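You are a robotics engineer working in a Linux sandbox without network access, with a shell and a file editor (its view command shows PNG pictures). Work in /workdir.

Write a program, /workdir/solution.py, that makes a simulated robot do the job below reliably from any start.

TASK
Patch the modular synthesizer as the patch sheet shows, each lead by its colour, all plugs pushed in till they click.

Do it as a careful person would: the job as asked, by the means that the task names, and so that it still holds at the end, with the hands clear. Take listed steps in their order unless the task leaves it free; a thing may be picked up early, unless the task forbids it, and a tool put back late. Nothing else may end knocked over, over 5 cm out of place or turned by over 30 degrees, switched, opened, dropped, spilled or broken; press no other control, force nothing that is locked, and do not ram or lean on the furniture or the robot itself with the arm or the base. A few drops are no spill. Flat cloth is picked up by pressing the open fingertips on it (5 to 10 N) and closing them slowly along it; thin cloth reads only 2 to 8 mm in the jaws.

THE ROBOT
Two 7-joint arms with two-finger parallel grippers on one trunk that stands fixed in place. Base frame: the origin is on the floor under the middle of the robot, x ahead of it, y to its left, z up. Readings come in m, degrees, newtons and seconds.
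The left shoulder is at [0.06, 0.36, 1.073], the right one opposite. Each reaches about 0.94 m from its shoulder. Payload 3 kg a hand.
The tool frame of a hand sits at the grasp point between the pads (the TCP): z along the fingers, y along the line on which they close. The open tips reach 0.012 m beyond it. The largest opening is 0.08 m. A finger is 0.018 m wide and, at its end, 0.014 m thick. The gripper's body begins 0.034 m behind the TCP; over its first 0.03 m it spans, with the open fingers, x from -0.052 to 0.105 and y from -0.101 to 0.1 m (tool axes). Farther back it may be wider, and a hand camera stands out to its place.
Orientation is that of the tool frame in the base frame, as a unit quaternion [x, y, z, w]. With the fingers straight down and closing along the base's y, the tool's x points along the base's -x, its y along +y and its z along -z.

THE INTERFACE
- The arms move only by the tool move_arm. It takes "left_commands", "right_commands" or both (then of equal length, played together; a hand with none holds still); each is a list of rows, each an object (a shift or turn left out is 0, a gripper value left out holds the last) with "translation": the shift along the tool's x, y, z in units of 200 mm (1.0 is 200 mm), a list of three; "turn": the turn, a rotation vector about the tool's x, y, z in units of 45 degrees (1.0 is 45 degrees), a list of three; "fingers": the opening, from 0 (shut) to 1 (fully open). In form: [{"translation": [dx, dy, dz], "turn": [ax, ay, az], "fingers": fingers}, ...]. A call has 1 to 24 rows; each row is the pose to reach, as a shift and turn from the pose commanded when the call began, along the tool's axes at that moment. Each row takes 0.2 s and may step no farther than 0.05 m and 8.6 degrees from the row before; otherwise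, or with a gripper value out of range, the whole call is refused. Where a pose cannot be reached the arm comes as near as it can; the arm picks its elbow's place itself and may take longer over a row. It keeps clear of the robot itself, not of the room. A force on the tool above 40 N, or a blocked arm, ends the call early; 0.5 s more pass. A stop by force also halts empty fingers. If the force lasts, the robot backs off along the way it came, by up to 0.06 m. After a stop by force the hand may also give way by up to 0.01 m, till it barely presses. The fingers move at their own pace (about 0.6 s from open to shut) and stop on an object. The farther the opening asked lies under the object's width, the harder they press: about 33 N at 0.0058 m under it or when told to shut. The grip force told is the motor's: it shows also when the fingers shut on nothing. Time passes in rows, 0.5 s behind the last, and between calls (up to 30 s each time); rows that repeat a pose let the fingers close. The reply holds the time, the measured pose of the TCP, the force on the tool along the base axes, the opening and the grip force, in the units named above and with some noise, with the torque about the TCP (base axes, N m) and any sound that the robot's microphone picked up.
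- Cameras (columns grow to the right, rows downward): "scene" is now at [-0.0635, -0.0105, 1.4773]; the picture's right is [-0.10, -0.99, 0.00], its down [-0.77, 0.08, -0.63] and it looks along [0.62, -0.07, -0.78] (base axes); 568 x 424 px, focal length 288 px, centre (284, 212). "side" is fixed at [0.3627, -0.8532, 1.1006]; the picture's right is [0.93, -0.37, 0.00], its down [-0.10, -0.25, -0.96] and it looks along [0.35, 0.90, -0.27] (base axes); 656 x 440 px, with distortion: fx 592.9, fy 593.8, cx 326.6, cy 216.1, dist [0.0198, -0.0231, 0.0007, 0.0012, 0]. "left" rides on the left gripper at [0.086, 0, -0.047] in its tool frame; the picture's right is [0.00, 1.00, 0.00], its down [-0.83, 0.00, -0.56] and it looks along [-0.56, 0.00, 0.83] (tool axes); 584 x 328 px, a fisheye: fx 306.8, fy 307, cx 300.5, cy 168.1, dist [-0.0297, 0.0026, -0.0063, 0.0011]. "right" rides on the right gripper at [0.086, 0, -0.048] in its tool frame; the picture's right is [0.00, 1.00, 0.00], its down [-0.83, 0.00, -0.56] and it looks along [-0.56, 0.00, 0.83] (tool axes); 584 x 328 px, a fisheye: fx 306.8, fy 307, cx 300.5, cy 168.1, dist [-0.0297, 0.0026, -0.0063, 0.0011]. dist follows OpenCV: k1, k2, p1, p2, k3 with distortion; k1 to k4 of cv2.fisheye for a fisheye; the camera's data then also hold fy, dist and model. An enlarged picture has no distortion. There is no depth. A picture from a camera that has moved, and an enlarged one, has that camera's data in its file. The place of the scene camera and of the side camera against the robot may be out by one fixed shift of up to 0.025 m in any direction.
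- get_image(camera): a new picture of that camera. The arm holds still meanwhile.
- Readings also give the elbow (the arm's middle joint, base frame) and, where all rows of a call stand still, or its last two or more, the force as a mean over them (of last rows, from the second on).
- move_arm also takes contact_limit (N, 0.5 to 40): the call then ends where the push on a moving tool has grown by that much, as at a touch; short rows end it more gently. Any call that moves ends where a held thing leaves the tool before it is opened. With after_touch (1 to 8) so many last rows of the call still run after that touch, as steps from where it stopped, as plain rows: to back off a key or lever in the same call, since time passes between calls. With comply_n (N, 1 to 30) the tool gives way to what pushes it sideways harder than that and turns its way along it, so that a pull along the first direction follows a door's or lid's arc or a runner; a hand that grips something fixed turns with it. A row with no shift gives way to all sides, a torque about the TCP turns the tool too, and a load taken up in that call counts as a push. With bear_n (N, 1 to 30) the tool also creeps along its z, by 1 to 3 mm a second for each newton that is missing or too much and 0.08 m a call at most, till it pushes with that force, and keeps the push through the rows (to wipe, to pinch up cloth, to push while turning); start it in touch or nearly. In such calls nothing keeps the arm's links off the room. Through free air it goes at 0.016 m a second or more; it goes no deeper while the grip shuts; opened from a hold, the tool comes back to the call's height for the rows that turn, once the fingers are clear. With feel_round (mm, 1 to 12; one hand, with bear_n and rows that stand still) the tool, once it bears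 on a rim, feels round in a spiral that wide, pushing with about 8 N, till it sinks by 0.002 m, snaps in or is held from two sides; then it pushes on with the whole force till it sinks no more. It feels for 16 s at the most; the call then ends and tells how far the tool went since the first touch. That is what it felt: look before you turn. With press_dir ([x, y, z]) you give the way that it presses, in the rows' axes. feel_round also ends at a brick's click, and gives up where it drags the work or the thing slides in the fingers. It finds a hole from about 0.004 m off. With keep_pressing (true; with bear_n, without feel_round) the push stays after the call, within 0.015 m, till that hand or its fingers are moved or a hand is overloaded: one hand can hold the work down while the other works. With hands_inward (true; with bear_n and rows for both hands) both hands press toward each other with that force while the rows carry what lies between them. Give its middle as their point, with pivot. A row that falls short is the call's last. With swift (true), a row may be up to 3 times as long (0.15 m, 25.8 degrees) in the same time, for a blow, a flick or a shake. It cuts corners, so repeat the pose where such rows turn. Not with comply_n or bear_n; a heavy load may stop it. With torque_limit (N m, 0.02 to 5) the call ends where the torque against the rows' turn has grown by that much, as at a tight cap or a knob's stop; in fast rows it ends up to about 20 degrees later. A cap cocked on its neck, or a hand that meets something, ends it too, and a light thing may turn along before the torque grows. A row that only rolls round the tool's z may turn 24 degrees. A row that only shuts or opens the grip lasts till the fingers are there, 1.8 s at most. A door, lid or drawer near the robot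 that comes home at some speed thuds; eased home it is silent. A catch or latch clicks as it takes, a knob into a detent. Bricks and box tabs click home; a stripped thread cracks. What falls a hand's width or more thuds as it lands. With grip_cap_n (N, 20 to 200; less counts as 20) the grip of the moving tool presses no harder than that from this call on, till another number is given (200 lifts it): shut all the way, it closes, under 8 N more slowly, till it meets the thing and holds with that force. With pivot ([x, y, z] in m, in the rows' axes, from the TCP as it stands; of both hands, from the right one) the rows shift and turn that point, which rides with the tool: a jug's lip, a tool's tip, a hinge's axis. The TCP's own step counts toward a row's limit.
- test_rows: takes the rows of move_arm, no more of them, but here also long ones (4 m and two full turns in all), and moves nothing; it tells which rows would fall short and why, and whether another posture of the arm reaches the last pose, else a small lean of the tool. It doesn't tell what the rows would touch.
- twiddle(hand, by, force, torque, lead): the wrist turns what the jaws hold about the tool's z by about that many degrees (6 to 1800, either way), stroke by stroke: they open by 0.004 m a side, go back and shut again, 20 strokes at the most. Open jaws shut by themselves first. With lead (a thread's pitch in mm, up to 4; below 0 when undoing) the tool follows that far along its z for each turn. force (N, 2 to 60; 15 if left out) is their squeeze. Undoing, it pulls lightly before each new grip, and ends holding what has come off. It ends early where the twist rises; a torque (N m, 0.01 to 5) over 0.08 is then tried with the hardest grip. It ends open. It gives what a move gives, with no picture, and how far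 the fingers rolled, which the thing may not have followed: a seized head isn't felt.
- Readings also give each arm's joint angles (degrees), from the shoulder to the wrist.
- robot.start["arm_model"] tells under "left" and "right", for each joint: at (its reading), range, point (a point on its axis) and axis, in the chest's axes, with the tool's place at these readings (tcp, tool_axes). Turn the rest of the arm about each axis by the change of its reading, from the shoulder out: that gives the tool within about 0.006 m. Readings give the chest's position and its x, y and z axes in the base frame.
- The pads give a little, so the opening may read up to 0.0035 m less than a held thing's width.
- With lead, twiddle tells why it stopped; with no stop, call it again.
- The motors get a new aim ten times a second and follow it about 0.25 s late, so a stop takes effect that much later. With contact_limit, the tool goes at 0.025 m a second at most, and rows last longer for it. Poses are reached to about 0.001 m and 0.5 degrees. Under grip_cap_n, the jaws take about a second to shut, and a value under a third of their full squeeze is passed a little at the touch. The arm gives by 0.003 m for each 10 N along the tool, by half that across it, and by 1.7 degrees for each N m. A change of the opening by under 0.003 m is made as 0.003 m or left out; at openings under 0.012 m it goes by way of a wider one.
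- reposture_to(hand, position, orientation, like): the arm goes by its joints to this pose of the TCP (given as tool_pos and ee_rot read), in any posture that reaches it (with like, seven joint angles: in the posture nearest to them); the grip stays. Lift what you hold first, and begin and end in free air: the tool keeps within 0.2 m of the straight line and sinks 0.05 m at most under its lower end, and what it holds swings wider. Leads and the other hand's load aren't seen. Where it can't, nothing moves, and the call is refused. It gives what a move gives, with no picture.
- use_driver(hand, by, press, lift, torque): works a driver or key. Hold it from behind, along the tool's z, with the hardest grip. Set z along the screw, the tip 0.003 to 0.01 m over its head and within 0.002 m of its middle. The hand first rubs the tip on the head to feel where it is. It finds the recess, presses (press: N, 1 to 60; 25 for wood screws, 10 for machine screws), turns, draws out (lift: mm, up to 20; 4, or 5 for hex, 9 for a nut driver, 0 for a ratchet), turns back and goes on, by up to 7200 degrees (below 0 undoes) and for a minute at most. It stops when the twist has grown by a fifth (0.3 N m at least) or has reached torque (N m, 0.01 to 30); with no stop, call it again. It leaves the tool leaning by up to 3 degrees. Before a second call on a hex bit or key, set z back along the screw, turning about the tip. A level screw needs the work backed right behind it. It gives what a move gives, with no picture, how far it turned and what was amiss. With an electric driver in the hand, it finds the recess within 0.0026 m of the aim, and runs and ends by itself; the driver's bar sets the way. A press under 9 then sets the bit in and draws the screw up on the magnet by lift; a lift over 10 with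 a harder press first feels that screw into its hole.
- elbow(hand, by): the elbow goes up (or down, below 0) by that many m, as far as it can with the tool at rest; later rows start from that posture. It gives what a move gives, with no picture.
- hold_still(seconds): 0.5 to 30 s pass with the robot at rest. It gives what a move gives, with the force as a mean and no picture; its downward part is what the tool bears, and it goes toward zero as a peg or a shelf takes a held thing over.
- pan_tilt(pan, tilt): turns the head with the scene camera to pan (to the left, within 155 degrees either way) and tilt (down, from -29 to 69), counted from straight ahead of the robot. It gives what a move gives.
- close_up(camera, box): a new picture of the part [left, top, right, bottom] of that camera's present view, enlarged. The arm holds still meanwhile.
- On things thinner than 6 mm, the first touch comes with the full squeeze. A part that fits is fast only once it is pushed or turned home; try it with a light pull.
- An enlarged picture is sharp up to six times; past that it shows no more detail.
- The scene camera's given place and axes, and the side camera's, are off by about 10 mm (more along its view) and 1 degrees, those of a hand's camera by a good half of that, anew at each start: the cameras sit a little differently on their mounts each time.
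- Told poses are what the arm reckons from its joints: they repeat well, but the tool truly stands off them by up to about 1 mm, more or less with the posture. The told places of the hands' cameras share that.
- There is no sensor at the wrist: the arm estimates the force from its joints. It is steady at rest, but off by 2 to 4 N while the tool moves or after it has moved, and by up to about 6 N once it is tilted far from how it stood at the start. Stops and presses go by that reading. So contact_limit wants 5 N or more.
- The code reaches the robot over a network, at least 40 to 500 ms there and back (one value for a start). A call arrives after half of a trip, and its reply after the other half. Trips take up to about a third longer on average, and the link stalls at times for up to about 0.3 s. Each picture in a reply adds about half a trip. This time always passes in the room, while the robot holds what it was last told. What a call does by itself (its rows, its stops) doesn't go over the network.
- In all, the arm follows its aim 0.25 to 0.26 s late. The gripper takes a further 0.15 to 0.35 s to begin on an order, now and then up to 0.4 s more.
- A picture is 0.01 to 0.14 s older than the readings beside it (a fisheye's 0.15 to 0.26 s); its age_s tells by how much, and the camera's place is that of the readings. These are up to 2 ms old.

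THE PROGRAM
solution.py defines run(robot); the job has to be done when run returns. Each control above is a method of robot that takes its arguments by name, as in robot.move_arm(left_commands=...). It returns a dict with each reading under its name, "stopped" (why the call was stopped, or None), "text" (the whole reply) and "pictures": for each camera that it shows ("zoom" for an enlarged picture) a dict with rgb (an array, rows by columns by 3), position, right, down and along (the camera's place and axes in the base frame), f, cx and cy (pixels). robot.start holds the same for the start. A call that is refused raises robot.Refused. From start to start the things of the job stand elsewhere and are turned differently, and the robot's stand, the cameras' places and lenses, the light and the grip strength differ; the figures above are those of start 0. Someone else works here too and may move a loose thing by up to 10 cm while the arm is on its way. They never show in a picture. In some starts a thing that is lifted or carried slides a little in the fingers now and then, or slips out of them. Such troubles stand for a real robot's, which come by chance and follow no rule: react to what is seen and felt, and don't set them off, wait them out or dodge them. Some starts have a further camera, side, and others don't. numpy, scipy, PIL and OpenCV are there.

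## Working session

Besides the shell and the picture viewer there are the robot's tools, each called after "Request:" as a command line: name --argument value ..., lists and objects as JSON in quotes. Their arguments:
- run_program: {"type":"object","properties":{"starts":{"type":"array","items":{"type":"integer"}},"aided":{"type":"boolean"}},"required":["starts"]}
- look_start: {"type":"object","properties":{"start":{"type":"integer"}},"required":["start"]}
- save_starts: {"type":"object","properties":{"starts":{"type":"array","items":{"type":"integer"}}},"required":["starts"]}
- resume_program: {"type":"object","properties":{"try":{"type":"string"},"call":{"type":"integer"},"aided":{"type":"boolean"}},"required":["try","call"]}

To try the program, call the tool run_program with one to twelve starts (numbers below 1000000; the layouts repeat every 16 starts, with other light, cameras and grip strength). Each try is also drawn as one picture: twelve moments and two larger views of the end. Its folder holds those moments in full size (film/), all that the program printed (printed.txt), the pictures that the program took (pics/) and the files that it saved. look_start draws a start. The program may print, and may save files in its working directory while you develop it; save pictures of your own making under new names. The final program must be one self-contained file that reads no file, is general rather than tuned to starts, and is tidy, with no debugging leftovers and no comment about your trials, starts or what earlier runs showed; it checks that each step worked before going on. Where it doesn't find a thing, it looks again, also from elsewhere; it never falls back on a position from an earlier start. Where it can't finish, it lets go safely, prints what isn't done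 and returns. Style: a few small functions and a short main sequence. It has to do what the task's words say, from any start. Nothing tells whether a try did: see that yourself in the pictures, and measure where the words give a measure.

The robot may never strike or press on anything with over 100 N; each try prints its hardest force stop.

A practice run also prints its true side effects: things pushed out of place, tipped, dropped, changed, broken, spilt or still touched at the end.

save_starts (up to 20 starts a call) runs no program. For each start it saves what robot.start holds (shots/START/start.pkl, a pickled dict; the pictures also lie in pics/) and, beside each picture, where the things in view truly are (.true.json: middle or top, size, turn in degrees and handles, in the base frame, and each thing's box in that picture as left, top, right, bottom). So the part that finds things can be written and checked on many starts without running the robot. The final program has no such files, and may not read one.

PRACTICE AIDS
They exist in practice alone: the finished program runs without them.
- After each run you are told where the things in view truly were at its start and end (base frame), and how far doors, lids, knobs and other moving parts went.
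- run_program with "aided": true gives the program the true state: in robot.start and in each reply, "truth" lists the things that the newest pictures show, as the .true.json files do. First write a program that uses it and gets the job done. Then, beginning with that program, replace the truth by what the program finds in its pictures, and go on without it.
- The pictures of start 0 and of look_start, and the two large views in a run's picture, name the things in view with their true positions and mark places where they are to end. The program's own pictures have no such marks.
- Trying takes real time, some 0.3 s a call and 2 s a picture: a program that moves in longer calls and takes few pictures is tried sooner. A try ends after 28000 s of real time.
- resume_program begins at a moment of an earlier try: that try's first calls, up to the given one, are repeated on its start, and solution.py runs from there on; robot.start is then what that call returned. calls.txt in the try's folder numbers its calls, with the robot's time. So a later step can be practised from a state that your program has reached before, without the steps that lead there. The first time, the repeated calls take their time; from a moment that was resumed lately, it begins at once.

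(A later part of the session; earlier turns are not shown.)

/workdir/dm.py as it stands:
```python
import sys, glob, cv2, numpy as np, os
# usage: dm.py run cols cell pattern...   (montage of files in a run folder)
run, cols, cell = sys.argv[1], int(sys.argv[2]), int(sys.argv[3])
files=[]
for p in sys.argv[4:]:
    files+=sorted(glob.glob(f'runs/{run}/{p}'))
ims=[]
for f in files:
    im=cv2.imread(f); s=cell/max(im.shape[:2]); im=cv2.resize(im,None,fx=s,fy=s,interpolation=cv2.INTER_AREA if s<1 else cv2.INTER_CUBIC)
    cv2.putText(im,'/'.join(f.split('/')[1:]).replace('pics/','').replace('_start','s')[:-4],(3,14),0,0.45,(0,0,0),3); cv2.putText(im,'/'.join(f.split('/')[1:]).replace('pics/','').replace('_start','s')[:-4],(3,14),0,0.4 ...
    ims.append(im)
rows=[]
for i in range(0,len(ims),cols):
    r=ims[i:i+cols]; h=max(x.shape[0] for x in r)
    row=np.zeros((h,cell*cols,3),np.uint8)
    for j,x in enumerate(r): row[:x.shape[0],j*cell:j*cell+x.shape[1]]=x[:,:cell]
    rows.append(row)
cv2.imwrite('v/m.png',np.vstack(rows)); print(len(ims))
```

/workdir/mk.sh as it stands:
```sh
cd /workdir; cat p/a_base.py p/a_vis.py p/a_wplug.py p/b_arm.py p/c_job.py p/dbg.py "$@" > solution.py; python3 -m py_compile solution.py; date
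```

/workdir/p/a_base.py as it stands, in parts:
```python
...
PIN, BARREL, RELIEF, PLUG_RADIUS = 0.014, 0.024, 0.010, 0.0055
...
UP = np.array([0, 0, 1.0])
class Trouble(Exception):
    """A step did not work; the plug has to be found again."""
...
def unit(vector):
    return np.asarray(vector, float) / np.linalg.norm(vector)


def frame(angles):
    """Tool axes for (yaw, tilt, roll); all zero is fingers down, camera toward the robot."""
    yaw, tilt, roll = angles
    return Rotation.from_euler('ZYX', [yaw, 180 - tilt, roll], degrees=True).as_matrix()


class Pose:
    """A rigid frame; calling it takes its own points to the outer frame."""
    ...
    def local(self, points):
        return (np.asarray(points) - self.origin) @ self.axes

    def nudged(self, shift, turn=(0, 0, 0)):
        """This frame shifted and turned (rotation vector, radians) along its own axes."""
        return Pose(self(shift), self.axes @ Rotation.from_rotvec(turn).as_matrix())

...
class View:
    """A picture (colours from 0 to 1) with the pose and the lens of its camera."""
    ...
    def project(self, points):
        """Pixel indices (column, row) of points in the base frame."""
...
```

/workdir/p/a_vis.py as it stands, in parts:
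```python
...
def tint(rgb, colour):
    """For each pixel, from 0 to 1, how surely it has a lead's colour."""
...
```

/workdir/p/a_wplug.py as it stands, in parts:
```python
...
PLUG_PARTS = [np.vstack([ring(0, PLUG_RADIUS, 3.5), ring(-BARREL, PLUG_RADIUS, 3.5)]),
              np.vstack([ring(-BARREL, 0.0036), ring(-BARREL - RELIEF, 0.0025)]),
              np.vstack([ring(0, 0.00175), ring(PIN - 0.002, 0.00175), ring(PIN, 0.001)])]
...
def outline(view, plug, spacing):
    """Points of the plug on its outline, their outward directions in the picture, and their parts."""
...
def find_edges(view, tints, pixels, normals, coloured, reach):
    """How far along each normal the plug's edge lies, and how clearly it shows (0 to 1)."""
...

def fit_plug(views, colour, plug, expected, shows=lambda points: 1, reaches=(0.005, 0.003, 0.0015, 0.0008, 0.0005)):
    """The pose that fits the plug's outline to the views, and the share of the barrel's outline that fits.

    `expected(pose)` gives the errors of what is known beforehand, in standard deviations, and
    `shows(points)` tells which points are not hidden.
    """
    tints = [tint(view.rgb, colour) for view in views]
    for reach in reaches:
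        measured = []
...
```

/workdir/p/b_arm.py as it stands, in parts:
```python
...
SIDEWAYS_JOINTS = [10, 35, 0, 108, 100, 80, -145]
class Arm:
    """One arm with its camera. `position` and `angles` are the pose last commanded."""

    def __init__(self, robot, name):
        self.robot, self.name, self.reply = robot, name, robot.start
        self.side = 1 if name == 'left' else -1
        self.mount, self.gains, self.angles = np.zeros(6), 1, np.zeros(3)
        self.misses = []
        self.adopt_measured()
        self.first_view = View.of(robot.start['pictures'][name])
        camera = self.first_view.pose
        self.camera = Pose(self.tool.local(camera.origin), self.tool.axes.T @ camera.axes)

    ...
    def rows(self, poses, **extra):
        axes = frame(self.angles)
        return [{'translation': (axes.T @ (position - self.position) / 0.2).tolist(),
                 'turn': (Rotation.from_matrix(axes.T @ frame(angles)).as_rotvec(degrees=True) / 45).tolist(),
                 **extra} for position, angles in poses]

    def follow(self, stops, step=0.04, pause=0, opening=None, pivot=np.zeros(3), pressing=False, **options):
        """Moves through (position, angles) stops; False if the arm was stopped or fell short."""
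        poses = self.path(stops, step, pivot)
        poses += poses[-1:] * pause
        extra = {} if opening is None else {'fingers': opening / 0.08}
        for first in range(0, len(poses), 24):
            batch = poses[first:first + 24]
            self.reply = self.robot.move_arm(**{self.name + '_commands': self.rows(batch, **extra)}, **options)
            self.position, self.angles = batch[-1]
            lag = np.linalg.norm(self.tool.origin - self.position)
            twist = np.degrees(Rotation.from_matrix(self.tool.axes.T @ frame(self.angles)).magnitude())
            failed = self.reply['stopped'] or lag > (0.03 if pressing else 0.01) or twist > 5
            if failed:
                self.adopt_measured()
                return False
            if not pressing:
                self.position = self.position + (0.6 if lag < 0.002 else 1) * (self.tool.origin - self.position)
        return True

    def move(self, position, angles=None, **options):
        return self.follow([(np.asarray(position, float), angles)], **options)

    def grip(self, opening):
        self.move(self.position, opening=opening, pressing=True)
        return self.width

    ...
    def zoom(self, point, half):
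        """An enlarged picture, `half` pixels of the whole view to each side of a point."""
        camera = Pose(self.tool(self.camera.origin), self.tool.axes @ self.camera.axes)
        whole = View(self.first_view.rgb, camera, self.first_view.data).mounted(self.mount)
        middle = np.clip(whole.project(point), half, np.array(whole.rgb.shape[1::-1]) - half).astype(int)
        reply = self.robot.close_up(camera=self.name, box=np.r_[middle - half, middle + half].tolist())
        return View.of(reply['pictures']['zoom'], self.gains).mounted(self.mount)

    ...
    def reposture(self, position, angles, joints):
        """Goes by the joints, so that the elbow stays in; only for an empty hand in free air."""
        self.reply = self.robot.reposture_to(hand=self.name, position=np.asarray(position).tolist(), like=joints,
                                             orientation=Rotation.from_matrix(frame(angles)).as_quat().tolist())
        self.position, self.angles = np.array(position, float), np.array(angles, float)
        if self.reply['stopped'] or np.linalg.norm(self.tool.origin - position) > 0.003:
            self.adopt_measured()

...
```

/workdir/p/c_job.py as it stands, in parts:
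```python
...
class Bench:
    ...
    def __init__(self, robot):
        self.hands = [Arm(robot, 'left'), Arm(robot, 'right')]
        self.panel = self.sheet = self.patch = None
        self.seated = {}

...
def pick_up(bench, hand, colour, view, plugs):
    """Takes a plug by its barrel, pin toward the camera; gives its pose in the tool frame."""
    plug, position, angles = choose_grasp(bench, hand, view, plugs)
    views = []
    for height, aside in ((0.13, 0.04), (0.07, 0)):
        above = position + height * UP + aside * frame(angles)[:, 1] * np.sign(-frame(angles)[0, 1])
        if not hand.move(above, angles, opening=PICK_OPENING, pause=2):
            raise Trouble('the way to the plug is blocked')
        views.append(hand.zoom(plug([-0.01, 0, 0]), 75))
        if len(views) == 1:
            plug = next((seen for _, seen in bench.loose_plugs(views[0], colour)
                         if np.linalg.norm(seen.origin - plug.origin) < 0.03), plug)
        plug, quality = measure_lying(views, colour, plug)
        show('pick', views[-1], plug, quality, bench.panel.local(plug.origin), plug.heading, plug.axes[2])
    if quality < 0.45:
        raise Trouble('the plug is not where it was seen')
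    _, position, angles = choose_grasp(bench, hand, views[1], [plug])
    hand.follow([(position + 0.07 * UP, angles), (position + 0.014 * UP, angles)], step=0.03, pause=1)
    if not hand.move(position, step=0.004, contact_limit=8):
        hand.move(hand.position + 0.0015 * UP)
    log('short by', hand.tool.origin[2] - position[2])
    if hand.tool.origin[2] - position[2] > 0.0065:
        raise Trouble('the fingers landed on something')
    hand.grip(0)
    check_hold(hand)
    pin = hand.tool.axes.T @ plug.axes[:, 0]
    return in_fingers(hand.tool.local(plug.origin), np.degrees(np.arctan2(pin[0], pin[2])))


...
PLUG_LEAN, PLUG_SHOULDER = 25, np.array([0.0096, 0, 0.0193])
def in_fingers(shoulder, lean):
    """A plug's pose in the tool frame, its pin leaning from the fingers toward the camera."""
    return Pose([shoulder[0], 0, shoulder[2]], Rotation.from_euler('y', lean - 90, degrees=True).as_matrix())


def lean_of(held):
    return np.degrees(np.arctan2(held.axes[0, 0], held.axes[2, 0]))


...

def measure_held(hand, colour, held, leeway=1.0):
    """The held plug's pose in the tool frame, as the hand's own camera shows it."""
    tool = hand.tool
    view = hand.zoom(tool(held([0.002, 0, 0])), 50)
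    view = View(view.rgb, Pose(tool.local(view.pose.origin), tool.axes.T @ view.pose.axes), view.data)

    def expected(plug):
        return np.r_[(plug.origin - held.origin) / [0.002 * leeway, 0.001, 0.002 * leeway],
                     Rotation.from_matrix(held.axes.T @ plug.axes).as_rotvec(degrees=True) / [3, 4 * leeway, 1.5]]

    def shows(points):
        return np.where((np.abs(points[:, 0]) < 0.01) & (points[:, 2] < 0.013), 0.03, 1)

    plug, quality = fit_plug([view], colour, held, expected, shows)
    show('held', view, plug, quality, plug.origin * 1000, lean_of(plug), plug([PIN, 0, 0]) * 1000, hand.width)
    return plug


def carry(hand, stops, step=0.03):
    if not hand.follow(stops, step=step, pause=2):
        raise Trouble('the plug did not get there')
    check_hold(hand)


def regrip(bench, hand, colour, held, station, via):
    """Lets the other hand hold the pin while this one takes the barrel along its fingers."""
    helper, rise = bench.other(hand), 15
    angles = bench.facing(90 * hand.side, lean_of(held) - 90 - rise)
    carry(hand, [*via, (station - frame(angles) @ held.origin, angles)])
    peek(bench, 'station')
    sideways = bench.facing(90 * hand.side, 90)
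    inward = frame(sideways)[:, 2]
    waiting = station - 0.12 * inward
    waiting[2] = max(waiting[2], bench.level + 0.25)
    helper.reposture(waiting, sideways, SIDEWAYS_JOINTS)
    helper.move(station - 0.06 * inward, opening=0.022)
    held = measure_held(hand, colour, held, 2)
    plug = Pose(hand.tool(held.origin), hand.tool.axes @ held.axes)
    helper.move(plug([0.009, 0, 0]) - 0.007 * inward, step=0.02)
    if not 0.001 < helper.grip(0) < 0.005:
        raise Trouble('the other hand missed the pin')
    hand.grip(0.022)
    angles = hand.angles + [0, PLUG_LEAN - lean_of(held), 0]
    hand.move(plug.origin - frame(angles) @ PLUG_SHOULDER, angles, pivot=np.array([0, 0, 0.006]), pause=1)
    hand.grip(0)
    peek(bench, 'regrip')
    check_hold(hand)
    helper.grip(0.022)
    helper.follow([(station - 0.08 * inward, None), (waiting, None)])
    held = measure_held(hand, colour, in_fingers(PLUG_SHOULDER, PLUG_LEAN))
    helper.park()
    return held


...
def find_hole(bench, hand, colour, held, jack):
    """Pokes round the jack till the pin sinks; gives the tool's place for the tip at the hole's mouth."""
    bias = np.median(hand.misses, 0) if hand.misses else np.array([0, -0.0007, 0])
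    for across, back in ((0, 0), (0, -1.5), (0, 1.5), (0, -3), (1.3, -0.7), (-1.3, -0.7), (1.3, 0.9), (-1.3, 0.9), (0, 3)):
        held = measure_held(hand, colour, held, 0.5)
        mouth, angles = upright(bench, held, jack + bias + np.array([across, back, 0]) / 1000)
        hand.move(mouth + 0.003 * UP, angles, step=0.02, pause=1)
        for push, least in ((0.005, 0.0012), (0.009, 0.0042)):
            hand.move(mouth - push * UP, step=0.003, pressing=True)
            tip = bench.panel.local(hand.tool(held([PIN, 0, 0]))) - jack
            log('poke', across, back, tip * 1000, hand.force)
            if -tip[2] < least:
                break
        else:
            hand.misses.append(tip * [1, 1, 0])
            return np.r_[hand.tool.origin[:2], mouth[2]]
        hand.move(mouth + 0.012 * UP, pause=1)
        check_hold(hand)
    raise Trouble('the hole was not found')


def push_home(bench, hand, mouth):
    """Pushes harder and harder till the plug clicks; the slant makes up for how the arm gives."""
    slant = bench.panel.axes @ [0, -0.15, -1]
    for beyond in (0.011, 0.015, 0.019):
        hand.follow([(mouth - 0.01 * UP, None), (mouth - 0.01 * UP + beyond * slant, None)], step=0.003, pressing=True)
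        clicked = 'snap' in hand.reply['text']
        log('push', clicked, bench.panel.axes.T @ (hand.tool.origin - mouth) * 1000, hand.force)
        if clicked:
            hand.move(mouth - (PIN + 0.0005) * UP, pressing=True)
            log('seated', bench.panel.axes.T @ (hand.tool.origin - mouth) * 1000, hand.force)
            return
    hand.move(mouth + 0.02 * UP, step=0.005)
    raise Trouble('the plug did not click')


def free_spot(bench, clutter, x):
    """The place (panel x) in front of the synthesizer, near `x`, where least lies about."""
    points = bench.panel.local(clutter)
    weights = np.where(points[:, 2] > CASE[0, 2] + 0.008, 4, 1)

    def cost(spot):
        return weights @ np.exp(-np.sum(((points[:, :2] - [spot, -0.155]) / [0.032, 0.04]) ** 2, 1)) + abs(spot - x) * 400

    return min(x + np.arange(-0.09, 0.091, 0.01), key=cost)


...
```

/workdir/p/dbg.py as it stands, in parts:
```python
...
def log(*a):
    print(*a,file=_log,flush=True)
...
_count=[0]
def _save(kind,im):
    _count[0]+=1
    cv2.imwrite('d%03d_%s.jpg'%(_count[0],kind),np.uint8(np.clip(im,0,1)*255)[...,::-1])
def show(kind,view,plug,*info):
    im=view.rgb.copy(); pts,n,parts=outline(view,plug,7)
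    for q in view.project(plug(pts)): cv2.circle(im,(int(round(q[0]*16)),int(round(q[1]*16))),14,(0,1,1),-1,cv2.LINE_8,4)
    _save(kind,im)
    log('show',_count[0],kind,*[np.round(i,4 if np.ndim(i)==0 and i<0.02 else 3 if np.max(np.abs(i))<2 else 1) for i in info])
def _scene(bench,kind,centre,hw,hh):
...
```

View /workdir/v/m.png

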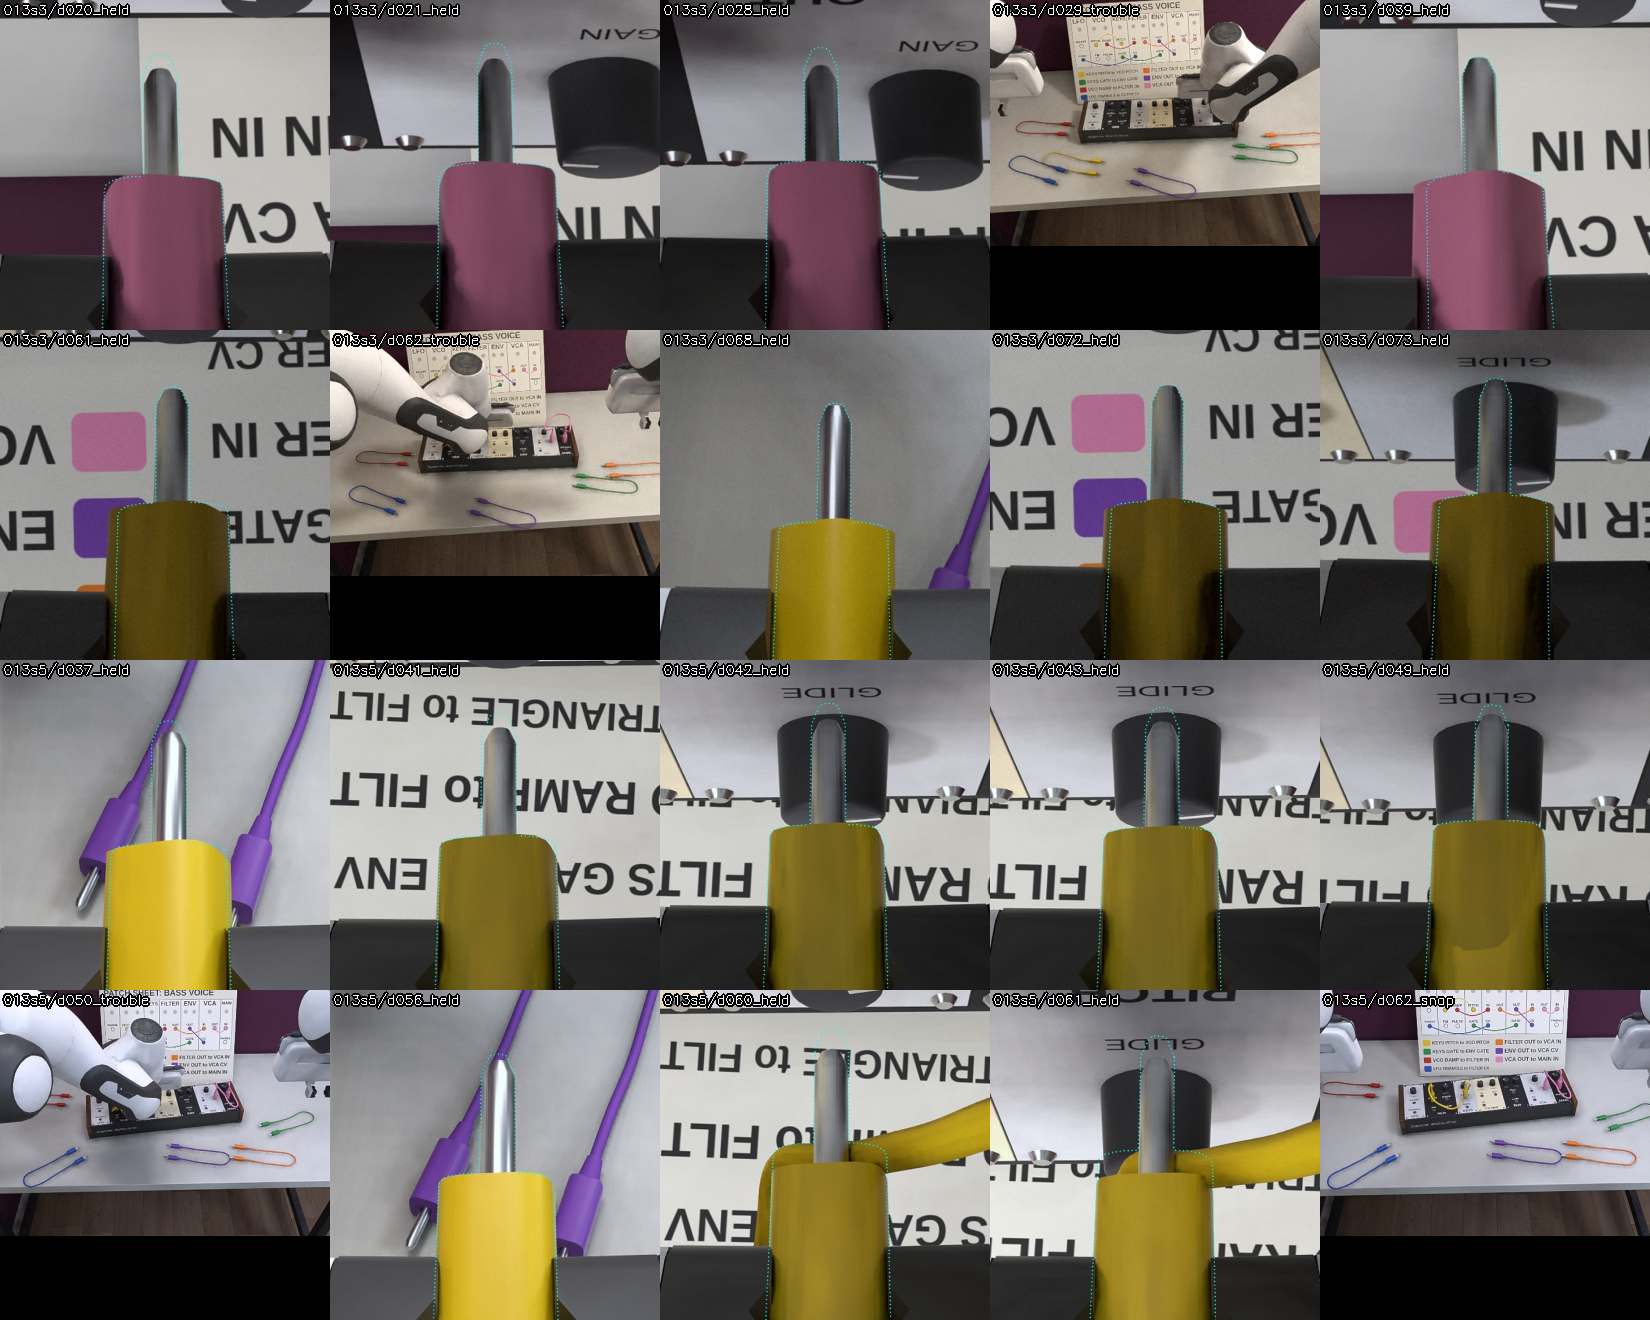

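```bash
cd /workdir && python3 - <<'EOF'
s=open('p/a_wplug.py').read()
a=s.index('def fit_plug(')
s=s[:a]+'''def fit_plug(views, colour, plug, expected, shows=lambda points, eye: 1):
    """The pose that fits the plug's outline to the views, and the least share of an outline that fits.

    `expected(pose)` gives the errors of what is known beforehand, in standard deviations, and
    `shows(points, eye)` tells which points are not hidden. A second view may be a little out.
    """
    tints, out = [tint(view.rgb, colour) for view in views], np.zeros(2)
    for reach in (0.005, 0.003, 0.0015, 0.0008, 0.0005):
        measured = []
        for index, (view, image) in enumerate(zip(views, tints)):
            scale = view.data['f'] / view.pose.local(plug.origin)[2]
            points, normals, parts = outline(view, plug, 0.0004 * scale)
            pixels = view.project(plug(points)) + index * out * scale
            offsets, clear = find_edges(view, image, pixels, normals, parts < 2, max(2, reach * scale))
            matters = np.where(points[:, 0] > PIN - 0.001, 2, np.array([1, 0.6, 0.7])[parts])
            measured.append((view, points, normals, (pixels * normals).sum(1) + offsets, scale, clear,
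                             matters * shows(plug(points), view.pose.origin)))

        def gaps(pose, shift):
            return [((view.project(pose(points)) * normals).sum(1) - edge) / scale + index * normals @ shift
                    for index, (view, points, normals, edge, scale, _, _) in enumerate(measured)]

        def errors(x):
            pose, slack = plug.nudged(x[:3], x[3:6]), reach / 3
            soft = [np.arcsinh(gap / slack) / (1 + (gap / slack) ** 2) ** 0.125 * clear * matters * 12 * reach ** 0.45
                    for gap, (*_, clear, matters) in zip(gaps(pose, x[6:]), measured)]
            return np.concatenate([*soft, expected(pose), x[6:] / 0.0005])

        x = least_squares(errors, np.r_[np.zeros(6), out], x_scale=np.repeat([0.001, 0.05, 0.001], [3, 3, 2]), max_nfev=8).x
        plug, out = plug.nudged(x[:3], x[3:6]), x[6:]
    fit_plug.out = out
    return plug, min(np.average(np.exp(-(gap / 0.0003) ** 2) * (clear > 0.3), weights=matters + 1e-6)
                     for gap, (*_, clear, matters) in zip(gaps(plug, out), measured))
'''
open('p/a_wplug.py','w').write(s)

s=open('p/b_arm.py').read()
s=s.replace("""    def __init__(self, robot, name):
        self.robot, self.name, self.reply = robot, name, robot.start
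""","""    def __init__(self, robot, name, readings):
        self.robot, self.name, self.reply = robot, name, readings
""")
s=s.replace("self.reply = self.robot.move_arm(**{self.name + '_commands': self.rows(batch, **extra)}, **options)",
            "self.reply.update(self.robot.move_arm(**{self.name + '_commands': self.rows(batch, **extra)}, **options))")
s=s.replace("""        self.reply = self.robot.reposture_to(hand=self.name, position=np.asarray(position).tolist(), like=joints,
                                             orientation=Rotation.from_matrix(frame(angles)).as_quat().tolist())
""","""        self.reply.update(self.robot.reposture_to(hand=self.name, position=np.asarray(position).tolist(), like=joints,
                                                  orientation=Rotation.from_matrix(frame(angles)).as_quat().tolist()))
""")
open('p/b_arm.py','w').write(s)

s=open('p/c_job.py').read()
s=s.replace("self.hands = [Arm(robot, 'left'), Arm(robot, 'right')]","readings = dict(robot.start)\n        self.hands = [Arm(robot, name, readings) for name in ('left', 'right')]")
a=s.index('def measure_held('); b=s.index('def carry(')
s=s[:a]+'''def clear_of_fingers(points, eye):
    """Which points (tool frame) the fingers do not hide from an eye."""
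    rays = points + np.linspace(0, 0.3, 12)[:, None, None] * (eye - points)
    return ~np.any((np.abs(rays[..., 0]) < 0.01) & (np.abs(rays[..., 1]) < 0.021) & (rays[..., 2] < 0.013), 0)


def fit_held(views, colour, held, width):
    """One view only follows a shift across its line of sight; two give the whole pose."""
    sight = unit(held.origin - views[0].pose.origin)
    leeway = 1 if len(views) == 1 else 6

    def expected(plug):
        shift = plug.origin - held.origin
        thickness = np.ptp(plug(PLUG_PARTS[0][:24])[:, 1])
        return np.r_[shift / 0.004, shift @ sight / 0.0005 / leeway, plug([-0.014, 0, 0])[1] / 0.001, plug.axes[1, 0] / 0.03,
                     (lean_of(plug) - lean_of(held)) / 1.5 / leeway, (thickness - 0.0007 - width) / 0.0003]

    rolls = (0, -0.45, 0.45) if len(views) > 1 else (0,)
    fits = [fit_plug(views, colour, held.nudged([0, 0, 0], [roll, 0, 0]), expected, clear_of_fingers) for roll in rolls]
    return max(fits, key=lambda fit: fit[1])


def measure_held(hand, colour, held, helper=None):
    """The held plug's pose in the tool frame, as this hand's camera and the helper's show it."""
    tool, views = hand.tool, []
    for looker, half in ((hand, 50), (helper, 40))[:2 if helper else 1]:
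        view = looker.zoom(tool(held([0.002, 0, 0])), half)
        views.append(View(view.rgb, Pose(tool.local(view.pose.origin), tool.axes.T @ view.pose.axes), view.data))
    plug, quality = fit_held(views, colour, held, hand.width)
    dump('held', views, colour, held, hand.width, plug)
    show('held', views, plug, quality, plug.origin * 1000, lean_of(plug), plug([PIN, 0, 0]) * 1000, hand.width, fit_plug.out * 1000)
    return plug


'''+s[b:]
a=s.index("    waiting = station - 0.12 * inward"); b=s.index("    plug = Pose(hand.tool(held.origin)")
s=s[:a]+'''    vantage = station - 0.12 * inward + bench.panel.axes @ [0, -0.1, 0.035]
    waiting = np.r_[vantage[:2], max(vantage[2], bench.level + 0.25)]
    helper.reposture(waiting, sideways, SIDEWAYS_JOINTS)
    helper.move(vantage, opening=0.022, pause=1)
    held = measure_held(hand, colour, held, helper)
    helper.move(station - 0.06 * inward, pause=1)
'''+s[b:]
s=s.replace("""    helper.follow([(station - 0.08 * inward, None), (waiting, None)])
    held = measure_held(hand, colour, in_fingers(PLUG_SHOULDER, PLUG_LEAN))
""","""    helper.follow([(station - 0.06 * inward, None), (vantage, None)], pause=2)
    plug = Pose(hand.tool.local(plug.origin), hand.tool.axes.T @ plug.axes)
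    held = measure_held(hand, colour, plug, helper)
""")
s=s.replace("held = measure_held(hand, colour, held, 0.5)","held = measure_held(hand, colour, held)")
s=s.replace("show('pick', views[-1], plug,","show('pick', views[-1:], plug,")
s=s.replace("if quality < 0.45:","if quality < 0.35:")
s=s.replace("np.array([0, -0.0007, 0])","np.zeros(3)")
a=s.index('def push_home('); b=s.index('def free_spot(')
s=s[:a]+'''def push_home(bench, hand, mouth):
    """Pushes till the plug clicks; if it jams, lets it align itself in the hole and pushes again."""
    slant = -0.15 * unit((mouth - [0.06, 0.36 * hand.side, 0]) * [1, 1, 0]) - UP  # the arm gives up and outward
    for attempt in range(3):
        for beyond in (0.011, 0.015):
            hand.follow([(mouth - 0.01 * UP, None), (mouth - 0.01 * UP + beyond * slant, None)], step=0.003, pressing=True)
            clicked = 'snap' in hand.reply['text'] and not hand.reply['stopped']
            log('push', clicked, bench.panel.axes.T @ (hand.tool.origin - mouth) * 1000, hand.force)
            if clicked:
                hand.move(mouth - (PIN + 0.0005) * UP, pressing=True)
                log('seated', bench.panel.axes.T @ (hand.tool.origin - mouth) * 1000, hand.force)
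                return
        hand.move(hand.tool.origin, pressing=True)
        hand.grip(0.016)
        hand.grip(0)
        mouth = np.r_[hand.tool.origin[:2], mouth[2]]
    hand.move(mouth + 0.02 * UP, step=0.005)
    raise Trouble('the plug did not click')


'''+s[b:]
open('p/c_job.py','w').write(s)

s=open('p/dbg.py').read()
a=s.index('def show('); b=s.index("    log('show'")
s=s[:a]+'''def overlay(views,plug):
    ims=[]
    for i,view in enumerate(views):
        im=view.rgb.copy(); pts,n,parts=outline(view,plug,7)
        for q in view.project(plug(pts))+i*fit_plug.out*view.data['f']/view.pose.local(plug.origin)[2]:
            cv2.circle(im,(int(round(q[0]*16)),int(round(q[1]*16))),14,(0,1,1),-1,cv2.LINE_8,4)
        ims.append(cv2.resize(im,(480,480),interpolation=cv2.INTER_AREA))
    return np.hstack(ims)
def dump(kind,views,*rest):
    import pickle
    plain=lambda o:(o.origin,o.axes) if isinstance(o,Pose) else o
    pickle.dump(([(np.uint8(np.clip(v.rgb,0,1)*255),plain(v.pose),{k:x for k,x in v.data.items() if k!='rgb'}) for v in views],[plain(r) for r in rest]),open('k%03d_%s.pkl'%(_count[0]+1,kind),'wb'))
def show(kind,views,plug,*info):
    _save(kind+'2'*(len(views)>1),overlay(views,plug))
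'''+s[b:]
open('p/dbg.py','w').write(s)
EOF
cat > x.py <<'EOF'
LIMIT=3
EOF
sh mk.sh x.py
```

```text
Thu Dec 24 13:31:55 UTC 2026
```

Request:
run_program --starts '[0,3,5]'

```text
start 0: the program ran to its end; ended at 463 s after 286 calls; force stops 0; side effects: none; picture: runs/014_start0/film.png
truly, at the start (base frame, m): yellow patch lead middle [0.679, 0.228, 0.743]; yellow plug middle [0.656, 0.135, 0.745], turned -68.0 degrees; yellow plug middle [0.617, 0.155, 0.745], turned -167.0 degrees; green patch lead middle [0.573, -0.277, 0.743]; green plug middle [0.593, -0.183, 0.745], turned 15.0 degrees; green plug middle [0.633, -0.202, 0.745], turned 5.0 degrees; red patch lead middle [0.886, 0.368, 0.743]; red plug middle [0.891, 0.272, 0.745], turned -150.0 degrees; red plug middle [0.847, 0.28, 0.745], turned -150.0 degrees; blue patch lead middle [0.638, 0.398, 0.743]; blue plug middle [0.67, 0.308, 0.745], turned -134.0 degrees; blue plug middle [0.626, 0.303, 0.745], turned -34.0 degrees; orange patch lead middle [0.663, -0.365, 0.743]; orange plug middle [0.606, -0.288, 0.745], turned 62.0 degrees; orange plug middle [0.645, -0.27, 0.745], turned 64.0 degrees; purple patch lead middle [0.635, -0.101, 0.743]
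truly, at the end (base frame, m): yellow patch lead middle [0.773, 0.113, 0.818]; yellow plug middle [0.793, 0.053, 0.804], turned -149.0 degrees; yellow plug middle [0.786, 0.137, 0.804], turned 5.0 degrees; green patch lead middle [0.573, -0.277, 0.743]; green plug middle [0.593, -0.183, 0.745], turned 15.0 degrees; green plug middle [0.633, -0.202, 0.745], turned 5.0 degrees; red patch lead middle [0.776, 0.073, 0.841]; red plug middle [0.797, 0.01, 0.804], turned -174.0 degrees; red plug middle [0.789, 0.101, 0.804], turned 5.0 degrees; blue patch lead middle [0.63, 0.397, 0.743]; blue plug middle [0.669, 0.309, 0.745], turned -132.0 degrees; blue plug middle [0.626, 0.303, 0.745], turned -28.0 degrees; orange patch lead middle [0.663, -0.365, 0.743]; orange plug middle [0.606, -0.288, 0.745], turned 62.0 degrees; orange plug middle [0.645, -0.27, 0.745], turned 64.0 degrees; purple patch lead middle [0.646, -0.104, 0.743]
seated 6

start 3: the program ran to its end; ended at 443 s after 345 calls; force stops 0; side effects: none; picture: runs/014_start3/film.png
truly, at the start (base frame, m): yellow patch lead middle [0.638, 0.265, 0.743]; yellow plug middle [0.63, 0.172, 0.745], turned -49.0 degrees; yellow plug middle [0.587, 0.182, 0.745], turned -156.0 degrees; green patch lead middle [0.613, -0.315, 0.743]; green plug middle [0.611, -0.218, 0.745], turned 28.0 degrees; green plug middle [0.654, -0.228, 0.745], turned 128.0 degrees; red patch lead middle [0.787, 0.37, 0.743]; red plug middle [0.791, 0.275, 0.745], turned -151.0 degrees; red plug middle [0.748, 0.283, 0.745], turned -151.0 degrees; blue patch lead middle [0.629, 0.36, 0.743]; blue plug middle [0.606, 0.267, 0.745], turned -68.0 degrees; blue plug middle [0.567, 0.288, 0.745], turned -68.0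 degrees; orange patch lead middle [0.673, -0.414, 0.743]; orange plug middle [0.647, -0.322, 0.745], turned 142.0 degrees; orange plug middle [0.691, -0.32, 0.745], turned 43.0 degrees; purple patch lead middle [0.526, -0.023, 0.743]
truly, at the end (base frame, m): yellow patch lead middle [0.749, 0.108, 0.821]; yellow plug middle [0.76, 0.053, 0.804], turned -167.0 degrees; yellow plug middle [0.763, 0.137, 0.807], turned -2.0 degrees; green patch lead middle [0.613, -0.315, 0.743]; green plug middle [0.611, -0.218, 0.745], turned 28.0 degrees; green plug middle [0.654, -0.228, 0.745], turned 128.0 degrees; red patch lead middle [0.752, 0.078, 0.834]; red plug middle [0.759, 0.01, 0.804], turned 179.0 degrees; red plug middle [0.762, 0.101, 0.804], turned -4.0 degrees; blue patch lead middle [0.605, 0.369, 0.743]; blue plug middle [0.606, 0.269, 0.745], turned -66.0 degrees; blue plug middle [0.566, 0.287, 0.745], turned -42.0 degrees; orange patch lead middle [0.667, -0.414, 0.743]; orange plug middle [0.646, -0.322, 0.745], turned 46.0 degrees; orange plug middle [0.69, -0.32, 0.745], turned 32.0 degrees; purple patch lead middle [0.526, -0.023, 0.743]
seated 6

start 5: the program ran to its end; ended at 416 s after 282 calls; force stops 0; side effects: none; picture: runs/014_start5/film.png
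truly, at the start (base frame, m): yellow patch lead middle [0.674, 0.384, 0.743]; yellow plug middle [0.723, 0.302, 0.745], turned -22.0 degrees; yellow plug middle [0.681, 0.289, 0.745], turned -122.0 degrees; green patch lead middle [0.75, -0.395, 0.743]; green plug middle [0.679, -0.331, 0.745], turned 75.0 degrees; green plug middle [0.715, -0.306, 0.745], turned 175.0 degrees; red patch lead middle [0.853, 0.4, 0.743]; red plug middle [0.861, 0.305, 0.745], turned -149.0 degrees; red plug middle [0.817, 0.311, 0.745], turned -148.0 degrees; blue patch lead middle [0.549, 0.313, 0.743]; blue plug middle [0.622, 0.252, 0.745], turned -103.0 degrees; blue plug middle [0.587, 0.225, 0.745], turned -3.0 degrees; orange patch lead middle [0.586, -0.301, 0.743]; orange plug middle [0.583, -0.205, 0.745], turned 135.0 degrees; orange plug middle [0.626, -0.214, 0.745], turned 29.0 degrees; purple patch lead middle [0.594, -0.121, 0.743]
truly, at the end (base frame, m): yellow patch lead middle [0.728, 0.106, 0.82]; yellow plug middle [0.75, 0.048, 0.804], turned -171.0 degrees; yellow plug middle [0.739, 0.132, 0.804], turned 5.0 degrees; green patch lead middle [0.736, -0.403, 0.743]; green plug middle [0.678, -0.33, 0.745], turned 62.0 degrees; green plug middle [0.715, -0.306, 0.745], turned 167.0 degrees; red patch lead middle [0.732, 0.068, 0.832]; red plug middle [0.756, 0.006, 0.803], turned -175.0 degrees; red plug middle [0.744, 0.096, 0.804], turned 7.0 degrees; blue patch lead middle [0.549, 0.313, 0.743]; blue plug middle [0.622, 0.252, 0.745], turned -103.0 degrees; blue plug middle [0.587, 0.225, 0.745], turned -3.0 degrees; orange patch lead middle [0.586, -0.301, 0.743]; orange plug middle [0.583, -0.205, 0.745], turned 135.0 degrees; orange plug middle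 [0.626, -0.214, 0.745], turned 129.0 degrees; purple patch lead middle [0.594, -0.121, 0.743]
seated 6
```

```bash
cd /workdir && cat > lg.sh <<'EOF'
# condensed log
for r in "$@"; do echo "######## $r"; grep -v '^    ok\|^scene\|^show.*pick\|^\[\|^search\|^grasp\|^short\|^spot\|^calib\|^seated' runs/$r/log.txt | cut -c1-150 | awk '!(/^show/ && prev ~ /^poke/) {print} {prev=$0}'; done
EOF
sh lg.sh 014_start3 014_start5
```

```text
######## 014_start3
===== pink MAIN IN 0 37.0
TROUBLE no way to take the plug
===== pink MAIN IN 1 50.8
show 4 held 0.745 [11.1  0.8 10.5] 81.6 [25.   0.7 12.6] 0.0101 [0.401 0.199]
show 5 held 0.814 [ 9.4  0.4 19.7] 24.0 [15.1  0.2 32.5] 0.0103 [0.11  0.155]
jack MAIN IN False 2 [-0.023   0.2932 -0.2396]
show 6 held 0.982 [ 8.9  0.2 19.1] 23.5 [14.4  0.2 32. ] 0.0103 [0. 0.]
poke 0 0 [-0.0941  0.1403 -2.9143] [-1.6  0.   4.8]
poke 0 0 [-0.1974  0.2369 -7.2143] [-2.   1.3  4.9]
push False [  0.1199  -0.5963 -10.9131] [-2.8 -0.2 19.1]
push True [  0.1099  -0.2965 -12.9131] [-2.4 -0.6 22.4]
===== pink VCA OUT 0 121.1
show 9 held 0.78 [13.   0.9  8.6] 68.3 [26.   0.8 13.7] 0.0105 [0.073 0.224]
show 10 held 0.845 [ 9.9  0.8 19.5] 24.4 [15.7  0.6 32.3] 0.0105 [-0.133 -0.09 ]
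jack VCA OUT True 2 [-0.039  -0.1156  0.0584]
show 11 held 0.986 [ 9.4  0.5 19. ] 23.5 [15.   0.5 31.8] 0.0105 [0. 0.]
poke 0 0 [ 0.3343  0.7551 -1.286 ] [-2.   0.4  8.7]
poke 0 0 [-0.2272  0.5373 -4.8852] [-2.4  0.3  5.8]
push False [ 0.1099 -0.2965 -9.2823] [-3.3 -1.3 19.7]
push True [  0.3264  -0.7896 -14.5823] [-0.8 -0.8 18.7]
===== yellow VCO PITCH 0 187.9
show 15 held 0.548 [ 9.2 -0.9  9.5] 81.3 [23.1 -0.6 11.6] 0.0103 [-0.485  0.156]
show 16 held 0.67 [ 9.3  0.1 20.9] 30.5 [16.4  0.3 33. ] 0.0105 [-0.337 -0.049]
jack VCO PITCH False 2 [0.1805 0.7311 0.285 ]
show 17 held 0.871 [ 9.3  0.5 21.2] 28.6 [16.   0.6 33.5] 0.0105 [0. 0.]
poke 0 0 [ 0.0485 -0.5495 -3.6445] [-3.4  2.8  7.9]
poke 0 0 [-0.1197 -0.2553 -7.7438] [-2.8  2.   6.1]
push False [-0.09   -0.3032 -9.8371] [-1.8  3.4 21.5]
push True [ -0.6129   0.3799 -13.1371] [ 2.1  3.6 22.7]
===== yellow KEYS PITCH 0 254.3
show 20 held 0.827 [11.8 -0.2  9.4] 69.6 [25.  -0.  14.3] 0.0107 [-0.017 -0.005]
show 21 held 0.81 [ 9.8 -0.1 20.4] 24.9 [15.7  0.2 33.1] 0.0109 [ 0.531 -0.427]
jack KEYS PITCH True 3 [0.256  0.7342 0.2834]
show 22 held 0.963 [ 9.5  0.4 19.8] 24.7 [15.3  0.5 32.5] 0.0109 [0. 0.]
poke 0 0 [ 0.0442  0.224  -3.1239] [2.2 2.  4.4]
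poke 0 0 [-0.2226  0.1161 -4.9227] [1.5 2.8 7.2]
push True [  0.2065  -0.1933 -14.2238] [ 0.8  1.1 11.8]
===== red VCO RAMP 0 318.7
show 26 held 0.696 [ 9.5 -0.  14. ] 69.4 [22.6  0.  18.9] 0.0101 [-0.231  0.151]
show 27 held 0.874 [ 9.4 -0.3 21.1] 24.8 [15.3 -0.2 33.8] 0.0105 [ 0.53  -0.526]
jack VCO RAMP True 2 [0.1832 0.7759 0.1828]
show 28 held 0.936 [ 8.9  0.3 20.5] 24.1 [14.6  0.2 33.2] 0.0105 [0. 0.]
poke 0 0 [-0.0374  0.263  -2.8729] [0.8 1.6 5.2]
poke 0 0 [ 0.1559  0.4695 -4.7729] [1.7 0.4 8.2]
push True [ -0.1933  -0.2065 -14.073 ] [-1.   1.7 13. ]
===== red FILTER IN 0 380.2
show 31 held 0.631 [10.4 -0.2 14. ] 69.4 [23.5  0.2 18.9] 0.0101 [-0.413  0.146]
show 32 held 0.865 [ 9.  -0.1 20.3] 25.0 [15.  -0.1 33. ] 0.0103 [ 0.308 -0.025]
jack FILTER IN True 3 [0.2256 0.6466 0.2544]
show 33 held 0.979 [ 8.9  0.  20.1] 24.3 [14.7 -0.  32.8] 0.0103 [0. 0.]
poke 0 0 [ 0.3189  0.2786 -3.6908] [0.2 0.8 4.4]
poke 0 0 [ 0.4222  0.182  -7.6908] [0.  2.3 5.8]
push True [ -0.0933  -0.2032 -14.3911] [ 0.7  3.7 13.2]
######## 014_start5
===== pink MAIN IN 0 37.2
show 3 held 0.325 [ 9.9  0.7 13.8] 78.8 [23.7  0.6 16.5] 0.0101 [ 0.02  -0.057]
show 4 held 0.775 [ 7.9 -0.  19.6] 13.0 [11.  -0.1 33.2] 0.0103 [0.617 0.685]
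jack MAIN IN True 3 [-0.0241 -0.2449  0.0225]
show 5 held 0.914 [ 7.5 -0.3 19. ] 13.7 [10.9 -0.3 32.6] 0.0103 [0. 0.]
poke 0 0 [ 0.1102 -0.4631 -3.1209] [-1.6  0.4  4.5]
poke 0 0 [-0.1014 -0.5354 -7.1209] [-1.1  0.1  4.7]
push True [  0.0991  -0.0134 -13.7341] [-0.6  0.1 11.7]
===== pink VCA OUT 0 102.5
show 8 held 0.767 [13.9  0.8  9.8] 98.7 [27.7  0.7  7.6] 0.0098 [1.171 0.01 ]
show 9 held 0.772 [ 8.8  0.3 19.9] 24.0 [14.5  0.2 32.6] 0.0103 [0.553 0.668]
jack VCA OUT True 3 [-0.0759 -0.7129  0.0986]
show 10 held 0.956 [ 8.8 -0.2 20. ] 23.2 [14.4 -0.2 32.9] 0.0103 [0. 0.]
poke 0 0 [-0.0653  0.3091 -3.1168] [ 1.8 -0.3  4. ]
poke 0 0 [ 0.084   0.4004 -7.4169] [ 2.7 -0.1  3. ]
push True [ -0.0535  -0.3964 -14.2158] [ 1.1  0.7 11.7]
===== yellow VCO PITCH 0 166.7
show 14 held 0.593 [ 9.9 -0.8 14.5] 69.2 [23.  -0.6 19.5] 0.0101 [-0.989  0.341]
show 15 held 0.789 [ 9.7 -1.  20.4] 24.4 [15.5 -1.1 33.1] 0.0104 [-0.26   0.323]
jack VCO PITCH True 4 [ 0.1509 -0.3823 -0.2368]
show 16 held 0.922 [ 9.4 -0.7 19.8] 24.0 [15.1 -0.8 32.6] 0.0104 [0. 0.]
poke 0 0 [ 0.1073  0.6386 -3.7188] [-1.  -1.1  4. ]
poke 0 0 [-0.0051  0.5529 -7.9188] [-0.2 -1.4  4.6]
push True [  0.0723  -0.2116 -14.4175] [-1.  -0.8 12.4]
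===== yellow KEYS PITCH 0 229.1
show 19 held 0.811 [13.2 -1.  10.9] 71.0 [26.5 -0.8 15.5] 0.0107 [-0.579  0.136]
show 20 held 0.743 [ 8.6 -0.9 20.2] 23.8 [14.3 -0.6 33. ] 0.0109 [-0.46   0.601]
jack KEYS PITCH True 3 [ 0.0977 -0.5713 -0.2512]
show 21 held 0.917 [ 8.  -0.6 19.5] 23.1 [13.5 -0.6 32.3] 0.0103 [0. 0.]
poke 0 0 [ 0.1606  0.1717 -3.2229] [ 0.  -1.2  3.9]
poke 0 0 [-0.0108  0.3967 -7.6229] [ 0.8 -0.5  3.1]
push True [  0.0322  -0.5089 -14.4227] [ 2.4  0.  11.3]
===== red VCO RAMP 0 292.9
show 25 held 0.768 [10.2 -0.6 15.2] 70.3 [23.4 -0.6 19.9] 0.01 [-0.479  0.212]
show 26 held 0.787 [ 9.6 -0.8 20.2] 24.3 [15.3 -1.  32.9] 0.0103 [-0.398  0.228]
jack VCO RAMP True 2 [ 0.4508 -0.3768 -0.1211]
show 27 held 0.918 [ 9.3 -1.3 19.8] 23.8 [15.  -1.4 32.6] 0.0103 [0. 0.]
poke 0 0 [ 0.55    0.685  -3.9973] [ 0.3 -1.2  5. ]
poke 0 0 [ 0.3896  0.7329 -5.6993] [-1.6  0.   8.1]
push True [ -0.1259  -0.1848 -14.7934] [-0.4 -2.4 13.8]
===== red FILTER IN 0 355.0
show 30 held 0.788 [14.2 -0.5 11. ] 83.0 [28.1 -0.3 12.7] 0.0101 [-0.606  0.209]
show 31 held 0.809 [ 8.9 -0.7 19.2] 24.0 [14.6 -0.7 32. ] 0.0104 [-0.328  0.337]
jack FILTER IN True 3 [ 0.2478 -0.7596 -0.2575]
show 32 held 0.871 [ 8.7 -0.6 18.6] 25.2 [14.7 -0.7 31.3] 0.0104 [0. 0.]
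poke 0 0 [-0.0051  0.7803 -4.2148] [-1.1  1.1  3.2]
poke 0 0 [-0.1281  0.7615 -8.115 ] [-1.1  0.1  3.4]
push True [  0.0723  -0.2116 -14.8147] [-0.1 -0.3 10.9]
```

```bash
cd /workdir && python3 dm.py 014_start3 2 800 'd015*' 'd016*' 'd005*' 'd009*'; cp v/m.png v/m1.png;  python3 dm.py 014_start5 2 800 'd003*' 'd004*' 'd008*' 'd014*'; python3 -c "
import cv2,numpy as np
cv2.imwrite('v/m.png',np.vstack([cv2.imread('v/m1.png'),cv2.imread('v/m.png')]))"; sed -n '17,32p' runs/014_start3/log.txt | cut -c1-220
```

```text
4
4
['pink', 'yellow', 'red', 'orange', 'purple', 'green', 'blue']
===== pink MAIN IN 0 37.0
    ok  right t=39.8 at [0.5904, -0.219, 1.0131] F [-1.0, 1.4, 1.1] w 0.0 q [-7, 3, 22, 125, -2, 50, 18] el [0.16, -0.34, 1.38]  [-2.0, 3.0, 0.0]
search pink [(1.0, [0.502, 0.104, -0.048], 108), (0.93, [0.488, 0.145, -0.048], 108), (0.8, [0.545, 0.158, -0.048], -92), (0.79, [0.559, 0.116, -0.048], -92)]
TROUBLE no way to take the plug
scene 1 trouble
    ok  left t=44.4 at [0.4803, 0.3003, 1.0595] F [0.1, -0.1, 1.8] w 0.0221 q [6, -21, 2, 142, 1, 58, 8] el [0.03, 0.36, 1.4]  [0.0, 0.0, 0.0]
    ok  left t=45.4 at [0.4802, 0.2999, 1.1203] F [-1.6, -0.2, 1.0] w 0.0221 q [6, -24, 2, 136, 1, 68, 8] el [0.01, 0.36, 1.39]  [0.0, 0.0, 0.0]
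    ok  left t=46.3 at [0.4801, 0.2999, 1.0597] F [-0.6, -1.0, 1.2] w 0.0221 q [6, -21, 2, 142, 1, 58, 8] el [0.03, 0.36, 1.4]  [0.0, 0.0, 0.0]
    ok  right t=47.5 at [0.5912, -0.2189, 1.0131] F [-1.1, 0.2, 1.0] w 0.0221 q [-7, 3, 22, 125, -2, 49, 18] el [0.16, -0.34, 1.38]  [-2.0, 3.0, 0.0]
    ok  right t=48.5 at [0.5875, -0.219, 1.0732] F [0.0, -0.1, -0.5] w 0.0221 q [-7, -2, 22, 121, 0, 58, 17] el [0.13, -0.34, 1.39]  [-2.0, 3.0, 0.0]
    ok  right t=49.7 at [0.4797, -0.2997, 1.059] F [0.7, 0.3, 0.6] w 0.0221 q [-8, -22, 15, 142, 7, 58, 3] el [0.02, -0.33, 1.4]  [0.0, 0.0, 0.0]
===== pink MAIN IN 1 50.8
    ok  right t=52.4 at [0.592, -0.2183, 1.0132] F [1.2, -1.8, 1.7] w 0.0 q [-6, 3, 22, 125, -3, 50, 18] el [0.16, -0.34, 1.38]  [-2.0, 3.0, 0.0]
search pink [(1.01, [0.502, 0.104, -0.048], 108), (0.93, [0.488, 0.145, -0.048], 108), (0.78, [0.559, 0.116, -0.048], -92), (0.74, [0.545, 0.158, -0.048], -92)]
grasp 3.8 [ 0.8545 -0.3289  0.7542] [-84. -15.   0.]
```

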